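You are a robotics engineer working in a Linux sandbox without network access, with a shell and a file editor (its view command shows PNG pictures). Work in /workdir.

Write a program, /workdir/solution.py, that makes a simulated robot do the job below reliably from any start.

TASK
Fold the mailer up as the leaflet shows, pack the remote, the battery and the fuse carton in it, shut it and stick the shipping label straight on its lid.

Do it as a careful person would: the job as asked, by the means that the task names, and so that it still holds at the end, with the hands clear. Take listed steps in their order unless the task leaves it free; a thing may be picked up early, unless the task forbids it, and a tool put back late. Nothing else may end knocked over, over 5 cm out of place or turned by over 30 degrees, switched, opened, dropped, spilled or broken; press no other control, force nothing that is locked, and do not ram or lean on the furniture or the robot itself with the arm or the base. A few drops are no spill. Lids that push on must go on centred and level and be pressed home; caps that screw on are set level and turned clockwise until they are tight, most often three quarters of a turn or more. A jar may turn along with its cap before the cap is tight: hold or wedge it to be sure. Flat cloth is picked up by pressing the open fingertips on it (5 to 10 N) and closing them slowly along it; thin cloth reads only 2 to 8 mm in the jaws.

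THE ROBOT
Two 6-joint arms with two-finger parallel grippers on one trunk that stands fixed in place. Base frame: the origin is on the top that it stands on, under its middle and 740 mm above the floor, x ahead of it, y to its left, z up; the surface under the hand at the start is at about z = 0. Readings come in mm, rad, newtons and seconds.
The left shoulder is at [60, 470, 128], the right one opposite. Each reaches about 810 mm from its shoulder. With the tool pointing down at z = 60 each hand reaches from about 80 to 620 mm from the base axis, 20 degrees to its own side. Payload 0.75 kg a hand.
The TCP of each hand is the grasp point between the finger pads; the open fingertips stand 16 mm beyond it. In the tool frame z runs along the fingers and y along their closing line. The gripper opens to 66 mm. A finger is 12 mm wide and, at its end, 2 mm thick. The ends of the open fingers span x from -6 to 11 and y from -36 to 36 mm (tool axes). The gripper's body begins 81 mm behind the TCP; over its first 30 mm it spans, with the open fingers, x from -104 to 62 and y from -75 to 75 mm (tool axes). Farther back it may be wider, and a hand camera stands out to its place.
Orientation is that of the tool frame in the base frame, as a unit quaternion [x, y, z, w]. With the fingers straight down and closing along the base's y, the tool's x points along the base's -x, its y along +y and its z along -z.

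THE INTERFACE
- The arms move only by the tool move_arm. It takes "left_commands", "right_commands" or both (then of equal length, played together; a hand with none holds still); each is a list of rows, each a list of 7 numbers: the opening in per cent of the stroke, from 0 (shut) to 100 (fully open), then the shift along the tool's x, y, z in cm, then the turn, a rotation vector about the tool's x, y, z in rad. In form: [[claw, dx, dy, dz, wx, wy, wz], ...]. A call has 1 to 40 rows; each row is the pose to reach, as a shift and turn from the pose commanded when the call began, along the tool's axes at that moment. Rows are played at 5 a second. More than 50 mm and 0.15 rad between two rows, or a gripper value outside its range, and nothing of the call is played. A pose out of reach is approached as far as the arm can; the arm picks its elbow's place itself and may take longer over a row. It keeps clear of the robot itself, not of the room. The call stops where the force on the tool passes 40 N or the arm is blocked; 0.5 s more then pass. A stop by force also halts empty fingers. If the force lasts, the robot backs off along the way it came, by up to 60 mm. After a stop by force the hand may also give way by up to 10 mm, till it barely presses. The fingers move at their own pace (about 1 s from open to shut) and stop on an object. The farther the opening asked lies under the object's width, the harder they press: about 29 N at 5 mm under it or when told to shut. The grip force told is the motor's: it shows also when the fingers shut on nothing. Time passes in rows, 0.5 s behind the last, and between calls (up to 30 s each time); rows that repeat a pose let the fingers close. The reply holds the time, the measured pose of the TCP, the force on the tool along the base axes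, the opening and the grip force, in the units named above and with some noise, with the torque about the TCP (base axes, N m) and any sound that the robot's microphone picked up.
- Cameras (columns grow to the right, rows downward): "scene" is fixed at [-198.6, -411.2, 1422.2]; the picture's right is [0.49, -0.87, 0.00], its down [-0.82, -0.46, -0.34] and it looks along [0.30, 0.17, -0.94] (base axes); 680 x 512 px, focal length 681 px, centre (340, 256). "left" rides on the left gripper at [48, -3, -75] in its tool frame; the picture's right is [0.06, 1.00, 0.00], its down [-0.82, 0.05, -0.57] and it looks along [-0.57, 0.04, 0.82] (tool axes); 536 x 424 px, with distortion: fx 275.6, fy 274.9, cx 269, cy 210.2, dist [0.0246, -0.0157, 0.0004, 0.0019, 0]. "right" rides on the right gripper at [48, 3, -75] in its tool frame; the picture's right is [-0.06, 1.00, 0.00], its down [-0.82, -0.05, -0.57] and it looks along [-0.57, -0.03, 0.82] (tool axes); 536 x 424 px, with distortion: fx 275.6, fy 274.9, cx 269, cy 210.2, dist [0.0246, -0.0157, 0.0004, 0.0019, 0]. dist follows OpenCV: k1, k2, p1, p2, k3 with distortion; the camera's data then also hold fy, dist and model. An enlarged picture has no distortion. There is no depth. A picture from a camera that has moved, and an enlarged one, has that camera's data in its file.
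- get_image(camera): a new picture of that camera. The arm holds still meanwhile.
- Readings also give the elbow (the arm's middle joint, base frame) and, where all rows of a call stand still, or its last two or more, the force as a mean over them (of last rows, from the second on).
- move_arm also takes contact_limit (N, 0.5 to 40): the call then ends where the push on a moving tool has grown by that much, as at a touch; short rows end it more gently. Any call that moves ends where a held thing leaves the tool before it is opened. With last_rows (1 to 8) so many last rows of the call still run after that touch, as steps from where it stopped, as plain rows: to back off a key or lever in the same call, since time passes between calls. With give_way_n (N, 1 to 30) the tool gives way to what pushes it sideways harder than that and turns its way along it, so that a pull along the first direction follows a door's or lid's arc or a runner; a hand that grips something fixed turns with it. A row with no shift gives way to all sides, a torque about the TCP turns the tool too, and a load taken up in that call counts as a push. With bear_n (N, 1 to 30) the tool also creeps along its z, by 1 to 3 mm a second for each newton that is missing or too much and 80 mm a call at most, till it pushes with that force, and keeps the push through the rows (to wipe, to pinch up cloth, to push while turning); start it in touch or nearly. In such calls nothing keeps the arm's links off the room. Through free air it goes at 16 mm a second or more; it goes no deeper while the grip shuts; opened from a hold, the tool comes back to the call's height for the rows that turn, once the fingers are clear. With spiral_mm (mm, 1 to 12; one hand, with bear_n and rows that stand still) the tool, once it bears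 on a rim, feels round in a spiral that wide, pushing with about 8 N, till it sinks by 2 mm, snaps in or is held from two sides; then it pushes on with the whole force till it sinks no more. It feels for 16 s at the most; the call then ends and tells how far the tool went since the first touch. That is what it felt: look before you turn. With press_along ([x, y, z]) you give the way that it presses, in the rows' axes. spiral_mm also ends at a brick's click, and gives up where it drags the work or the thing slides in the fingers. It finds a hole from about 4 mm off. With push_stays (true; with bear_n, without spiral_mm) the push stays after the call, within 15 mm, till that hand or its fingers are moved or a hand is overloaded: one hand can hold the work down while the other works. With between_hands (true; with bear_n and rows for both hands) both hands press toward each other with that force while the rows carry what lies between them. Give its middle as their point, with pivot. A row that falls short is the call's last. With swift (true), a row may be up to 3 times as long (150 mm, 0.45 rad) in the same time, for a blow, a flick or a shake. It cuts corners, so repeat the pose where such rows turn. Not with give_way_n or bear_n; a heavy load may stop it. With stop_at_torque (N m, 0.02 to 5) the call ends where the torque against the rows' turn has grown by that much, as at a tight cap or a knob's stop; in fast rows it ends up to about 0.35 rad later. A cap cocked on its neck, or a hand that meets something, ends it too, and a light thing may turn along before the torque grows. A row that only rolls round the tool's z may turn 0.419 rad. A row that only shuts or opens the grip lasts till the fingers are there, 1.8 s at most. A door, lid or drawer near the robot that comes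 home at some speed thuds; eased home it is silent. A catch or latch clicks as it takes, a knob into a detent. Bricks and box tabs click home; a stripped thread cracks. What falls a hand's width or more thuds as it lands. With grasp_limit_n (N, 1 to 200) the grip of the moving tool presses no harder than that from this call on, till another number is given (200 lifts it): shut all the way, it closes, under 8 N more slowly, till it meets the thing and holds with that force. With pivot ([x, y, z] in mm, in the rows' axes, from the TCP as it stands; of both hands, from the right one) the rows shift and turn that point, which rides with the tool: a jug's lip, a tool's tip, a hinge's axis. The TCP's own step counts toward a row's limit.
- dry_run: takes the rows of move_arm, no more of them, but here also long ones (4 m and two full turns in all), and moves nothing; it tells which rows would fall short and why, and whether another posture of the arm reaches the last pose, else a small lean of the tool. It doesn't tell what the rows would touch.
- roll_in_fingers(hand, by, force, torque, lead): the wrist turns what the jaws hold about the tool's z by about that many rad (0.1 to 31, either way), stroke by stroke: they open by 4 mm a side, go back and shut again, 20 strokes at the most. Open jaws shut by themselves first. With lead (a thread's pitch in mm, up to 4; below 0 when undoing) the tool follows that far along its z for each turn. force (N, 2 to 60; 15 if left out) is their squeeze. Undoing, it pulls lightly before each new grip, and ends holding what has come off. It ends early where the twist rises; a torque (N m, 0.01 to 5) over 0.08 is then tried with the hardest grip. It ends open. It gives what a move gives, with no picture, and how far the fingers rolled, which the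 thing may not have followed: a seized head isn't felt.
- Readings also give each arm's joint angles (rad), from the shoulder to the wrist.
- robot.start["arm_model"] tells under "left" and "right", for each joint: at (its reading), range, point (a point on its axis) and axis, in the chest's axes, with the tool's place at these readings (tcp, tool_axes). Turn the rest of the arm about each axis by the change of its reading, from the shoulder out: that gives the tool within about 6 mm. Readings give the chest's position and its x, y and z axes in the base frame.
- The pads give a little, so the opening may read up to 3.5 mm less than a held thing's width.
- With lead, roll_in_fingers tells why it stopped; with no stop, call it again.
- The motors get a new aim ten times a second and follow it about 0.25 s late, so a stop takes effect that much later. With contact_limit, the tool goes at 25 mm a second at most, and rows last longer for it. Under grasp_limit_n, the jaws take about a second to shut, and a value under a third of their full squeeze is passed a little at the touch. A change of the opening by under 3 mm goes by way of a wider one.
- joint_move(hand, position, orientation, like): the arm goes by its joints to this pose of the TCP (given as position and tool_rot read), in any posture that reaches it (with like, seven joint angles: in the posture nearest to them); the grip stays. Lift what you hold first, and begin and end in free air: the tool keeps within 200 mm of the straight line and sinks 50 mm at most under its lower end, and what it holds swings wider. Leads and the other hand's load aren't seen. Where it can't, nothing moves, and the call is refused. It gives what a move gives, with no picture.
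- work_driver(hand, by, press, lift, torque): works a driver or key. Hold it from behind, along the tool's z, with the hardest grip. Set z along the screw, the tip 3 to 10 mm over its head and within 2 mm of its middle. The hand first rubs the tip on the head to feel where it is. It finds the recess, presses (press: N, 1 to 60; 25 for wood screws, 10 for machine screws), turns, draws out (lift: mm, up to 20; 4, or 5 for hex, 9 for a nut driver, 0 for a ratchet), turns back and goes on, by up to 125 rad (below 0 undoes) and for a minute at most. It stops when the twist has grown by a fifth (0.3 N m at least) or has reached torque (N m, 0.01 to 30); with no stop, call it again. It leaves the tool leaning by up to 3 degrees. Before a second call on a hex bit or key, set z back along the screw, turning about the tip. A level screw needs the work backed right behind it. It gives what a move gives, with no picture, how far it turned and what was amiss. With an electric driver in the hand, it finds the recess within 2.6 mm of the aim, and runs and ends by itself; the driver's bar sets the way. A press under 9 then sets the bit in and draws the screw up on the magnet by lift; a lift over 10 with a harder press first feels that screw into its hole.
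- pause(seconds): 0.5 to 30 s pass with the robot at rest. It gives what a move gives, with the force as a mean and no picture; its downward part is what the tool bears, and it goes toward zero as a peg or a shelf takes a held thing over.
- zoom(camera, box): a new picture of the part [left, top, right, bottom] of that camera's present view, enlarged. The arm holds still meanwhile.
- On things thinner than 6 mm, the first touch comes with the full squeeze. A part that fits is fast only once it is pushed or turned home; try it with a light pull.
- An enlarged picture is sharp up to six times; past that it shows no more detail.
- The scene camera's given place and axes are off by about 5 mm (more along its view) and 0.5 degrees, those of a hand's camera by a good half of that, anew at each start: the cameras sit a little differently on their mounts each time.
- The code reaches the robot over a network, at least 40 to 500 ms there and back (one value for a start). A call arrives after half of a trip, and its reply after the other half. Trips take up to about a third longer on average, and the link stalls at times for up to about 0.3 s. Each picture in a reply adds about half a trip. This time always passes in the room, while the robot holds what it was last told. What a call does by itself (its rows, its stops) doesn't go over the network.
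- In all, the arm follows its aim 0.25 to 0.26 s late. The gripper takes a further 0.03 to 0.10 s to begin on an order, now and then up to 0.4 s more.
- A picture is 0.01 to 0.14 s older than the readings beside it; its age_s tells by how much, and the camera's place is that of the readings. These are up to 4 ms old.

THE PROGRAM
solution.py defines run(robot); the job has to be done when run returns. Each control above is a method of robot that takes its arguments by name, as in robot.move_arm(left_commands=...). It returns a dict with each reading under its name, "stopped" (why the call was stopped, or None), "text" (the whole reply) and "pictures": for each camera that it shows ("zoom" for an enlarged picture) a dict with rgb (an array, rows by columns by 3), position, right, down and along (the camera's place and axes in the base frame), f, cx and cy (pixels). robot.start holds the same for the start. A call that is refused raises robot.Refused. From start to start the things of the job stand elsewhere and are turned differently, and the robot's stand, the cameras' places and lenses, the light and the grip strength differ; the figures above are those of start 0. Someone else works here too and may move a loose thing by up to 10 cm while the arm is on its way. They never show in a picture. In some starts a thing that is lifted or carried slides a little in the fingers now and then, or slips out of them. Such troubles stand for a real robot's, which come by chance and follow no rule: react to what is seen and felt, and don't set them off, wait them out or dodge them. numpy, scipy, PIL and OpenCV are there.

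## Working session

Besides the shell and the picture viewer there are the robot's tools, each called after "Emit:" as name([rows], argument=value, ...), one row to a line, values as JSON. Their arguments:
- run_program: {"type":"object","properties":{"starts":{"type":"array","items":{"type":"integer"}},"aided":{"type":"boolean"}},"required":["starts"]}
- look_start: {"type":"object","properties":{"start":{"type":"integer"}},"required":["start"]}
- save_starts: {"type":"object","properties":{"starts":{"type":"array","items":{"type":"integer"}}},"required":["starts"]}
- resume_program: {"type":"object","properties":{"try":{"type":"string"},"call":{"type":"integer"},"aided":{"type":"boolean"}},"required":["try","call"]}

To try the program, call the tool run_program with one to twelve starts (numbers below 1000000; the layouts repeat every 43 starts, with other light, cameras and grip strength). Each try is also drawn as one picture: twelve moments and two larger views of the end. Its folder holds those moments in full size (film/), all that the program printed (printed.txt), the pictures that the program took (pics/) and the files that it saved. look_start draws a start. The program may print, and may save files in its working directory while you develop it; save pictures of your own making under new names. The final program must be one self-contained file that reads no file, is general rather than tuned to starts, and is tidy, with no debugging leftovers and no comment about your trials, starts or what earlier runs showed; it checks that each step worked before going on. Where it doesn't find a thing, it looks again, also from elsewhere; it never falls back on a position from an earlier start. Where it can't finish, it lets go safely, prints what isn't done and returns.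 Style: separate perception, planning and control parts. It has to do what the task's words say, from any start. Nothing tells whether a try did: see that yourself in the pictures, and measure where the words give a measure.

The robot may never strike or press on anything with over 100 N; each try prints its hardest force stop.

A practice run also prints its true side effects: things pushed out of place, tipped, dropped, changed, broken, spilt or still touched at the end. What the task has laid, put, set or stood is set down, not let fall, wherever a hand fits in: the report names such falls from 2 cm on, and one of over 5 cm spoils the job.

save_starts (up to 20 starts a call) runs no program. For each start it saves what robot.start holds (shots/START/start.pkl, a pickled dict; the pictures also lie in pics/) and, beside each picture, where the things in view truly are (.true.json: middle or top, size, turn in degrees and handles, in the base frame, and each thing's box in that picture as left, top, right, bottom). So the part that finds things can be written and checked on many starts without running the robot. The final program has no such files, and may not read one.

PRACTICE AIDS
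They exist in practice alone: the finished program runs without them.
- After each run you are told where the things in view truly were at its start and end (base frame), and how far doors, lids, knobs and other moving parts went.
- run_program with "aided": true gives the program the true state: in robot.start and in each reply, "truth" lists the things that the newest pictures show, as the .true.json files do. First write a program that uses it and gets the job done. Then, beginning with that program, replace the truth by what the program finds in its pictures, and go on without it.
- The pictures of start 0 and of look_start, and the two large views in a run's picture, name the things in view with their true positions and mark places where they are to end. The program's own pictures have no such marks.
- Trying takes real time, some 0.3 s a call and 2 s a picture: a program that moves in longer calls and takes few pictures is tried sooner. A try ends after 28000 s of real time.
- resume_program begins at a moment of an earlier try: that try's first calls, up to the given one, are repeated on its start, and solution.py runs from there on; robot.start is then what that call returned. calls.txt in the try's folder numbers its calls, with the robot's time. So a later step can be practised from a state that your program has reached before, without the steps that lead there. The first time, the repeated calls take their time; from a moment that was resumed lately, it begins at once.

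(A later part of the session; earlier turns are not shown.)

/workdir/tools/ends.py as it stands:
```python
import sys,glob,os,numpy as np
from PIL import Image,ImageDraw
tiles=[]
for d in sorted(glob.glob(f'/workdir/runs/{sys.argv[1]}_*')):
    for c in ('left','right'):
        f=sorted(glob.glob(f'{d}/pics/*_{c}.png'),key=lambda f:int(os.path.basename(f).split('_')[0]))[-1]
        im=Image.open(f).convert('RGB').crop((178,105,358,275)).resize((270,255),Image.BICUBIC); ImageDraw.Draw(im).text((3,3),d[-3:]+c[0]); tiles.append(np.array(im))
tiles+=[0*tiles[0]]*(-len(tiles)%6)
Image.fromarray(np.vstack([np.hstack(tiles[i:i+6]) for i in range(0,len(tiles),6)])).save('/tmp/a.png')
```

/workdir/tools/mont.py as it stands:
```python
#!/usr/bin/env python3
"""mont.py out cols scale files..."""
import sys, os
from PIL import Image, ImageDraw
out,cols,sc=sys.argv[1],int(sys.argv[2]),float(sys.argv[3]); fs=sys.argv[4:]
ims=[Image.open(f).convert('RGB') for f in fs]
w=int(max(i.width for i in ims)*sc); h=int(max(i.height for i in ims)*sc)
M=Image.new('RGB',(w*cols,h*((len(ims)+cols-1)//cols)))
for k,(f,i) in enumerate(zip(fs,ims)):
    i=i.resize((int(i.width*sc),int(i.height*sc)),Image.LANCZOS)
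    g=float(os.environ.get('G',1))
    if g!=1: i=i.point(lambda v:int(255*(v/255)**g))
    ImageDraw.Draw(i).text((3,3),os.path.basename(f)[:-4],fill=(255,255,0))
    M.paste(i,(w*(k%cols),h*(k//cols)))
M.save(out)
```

```bash
cd /workdir && cmp solution.py final060.py && echo same && python3 tools/ends.py 060; ls runs/060_start703 runs/060_start703/film; ls runs/060_start703/pics | grep png | tr '\n' ' '
```

```text
same
runs/060_start703:
calls.txt
film
film.png
pics
printed.txt
solution.py

runs/060_start703/film:
00_0s.png
01_43s.png
02_71s.png
03_113s.png
04_148s.png
05_219s.png
06_275s.png
07_390s.png
08_483s.png
09_668s.png
10_785s.png
11_896s.png
000_left.png 000_right.png 000_scene.png 004_left.png 005_right.png 006_zoom.png 009_left.png 010_right.png 013_left.png 014_right.png 016_left.png 017_right.png 020_left.png 021_right.png 022_zoom.png 027_left.png 029_left.png 052_left.png 053_right.png 056_left.png 057_right.png 059_left.png 060_right.png 063_left.png 064_right.png 066_left.png 067_right.png 085_left.png 086_right.png 110_left.png 111_right.png 128_left.png 129_right.png 145_left.png 146_right.png 158_left.png 159_right.png 194_left.png 195_right.png 207_left.png 208_right.png 230_left.png 231_right.png 242_left.png 243_right.png 252_left.png 253_right.png 264_left.png 265_right.png 274_left.png 275_right.png 283_left.png 284_right.png 288_left.png 290_left.png 305_left.png 306_right.png 309_left.png 311_left.png 326_left.png 327_right.png 330_left.png 332_left.png 348_left.png 349_right.png 363_left.png 364_right.png 372_left.png 373_right.png 381_left.png 382_right.png 386_right.png 396_left.png 411_left.png 412_right.png 423_left.png 424_right.png 
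```

View /tmp/a.png

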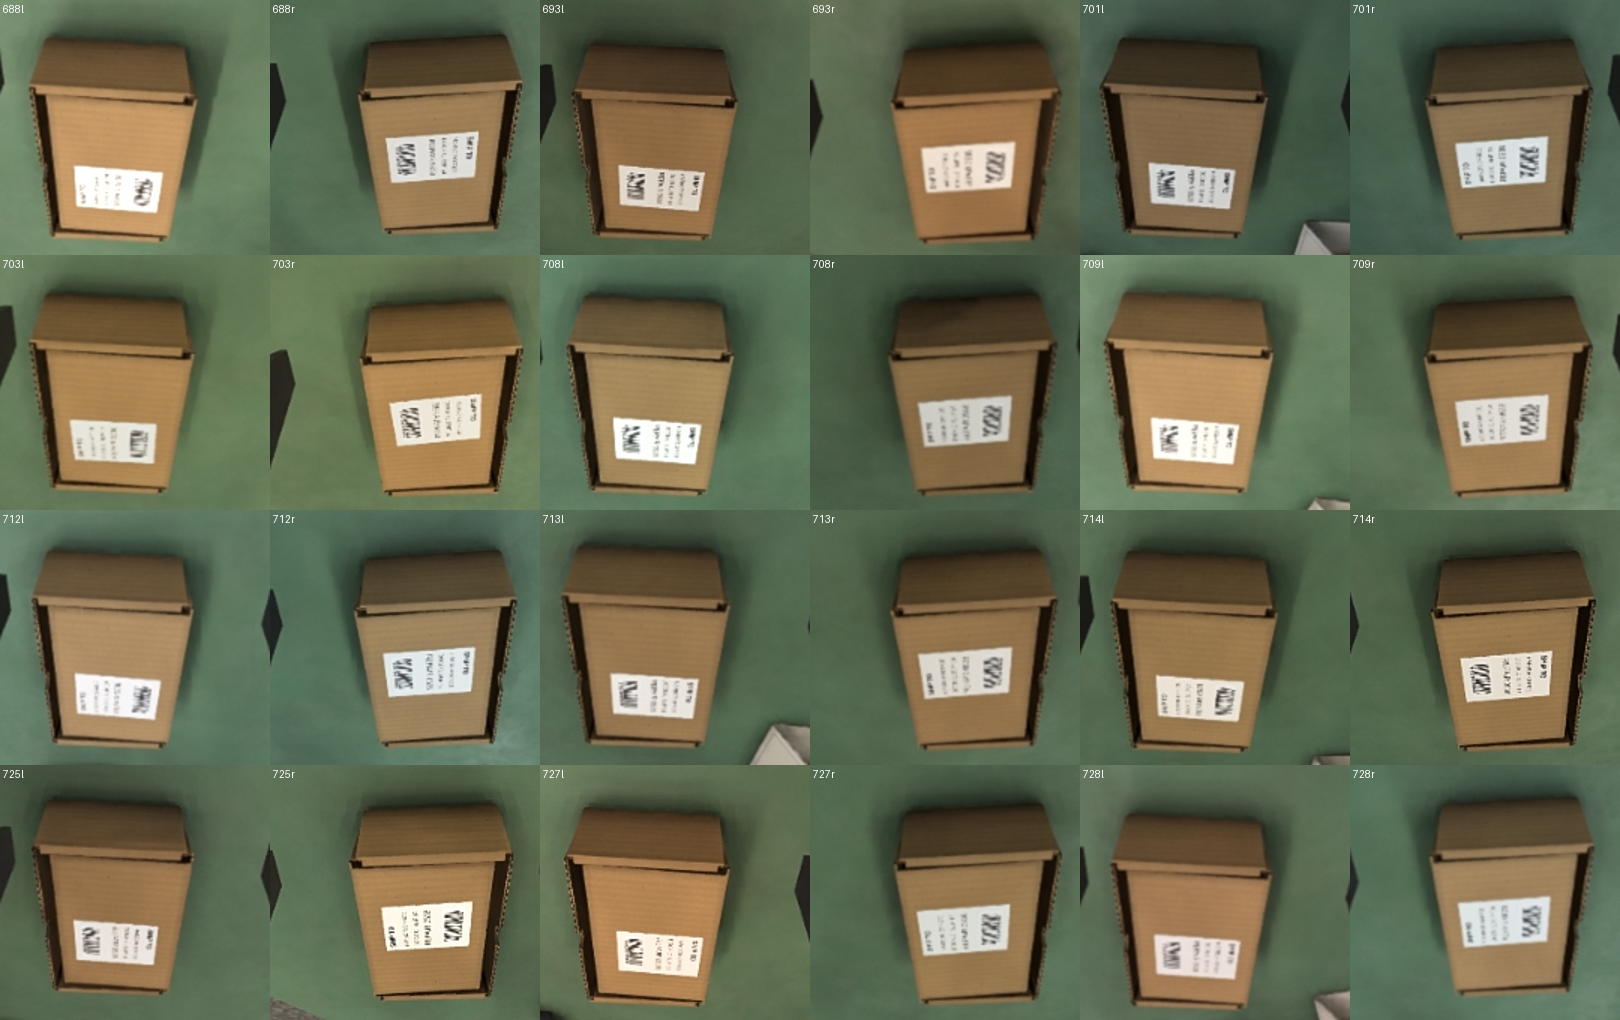

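```bash
cd /workdir && P=runs/060_start703/pics && python3 tools/mont.py /tmp/b.png 2 1.5 $P/326_left.png $P/327_right.png $P/348_left.png $P/349_right.png; cmp solution.py runs/060_start703/solution.py && echo "same as run"; wc -l solution.py; grep -nE "open\(|truth|imwrite|\.save\(|pickle" solution.py; for s in 709 693; do echo $s; grep -n -i -E "stop|force" runs/060_start$s/calls.txt | head; done; head -3 runs/060_start709/calls.txt
```

```text
same as run
2610 solution.py
709
693
1 1.1 s joint_move
2 2.2 s joint_move
3 4.9 s move_arm
```

View /tmp/b.png

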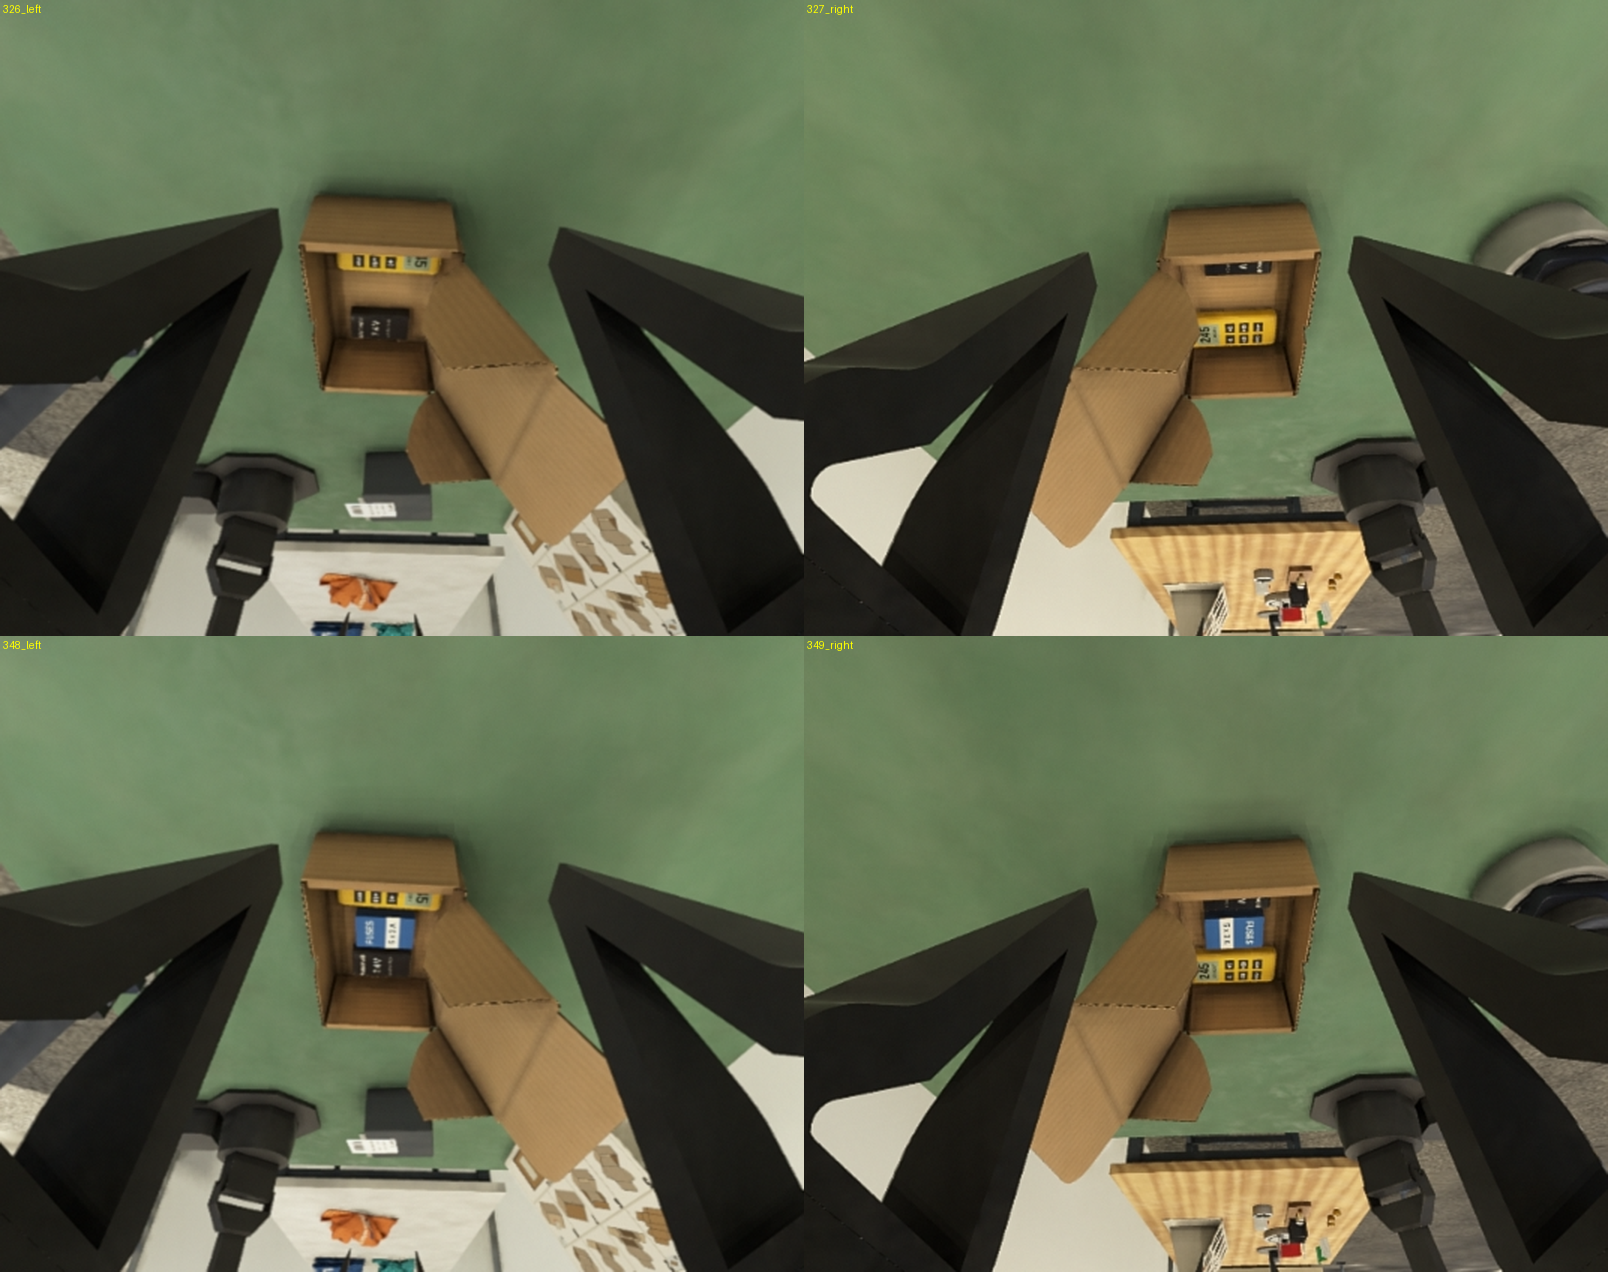

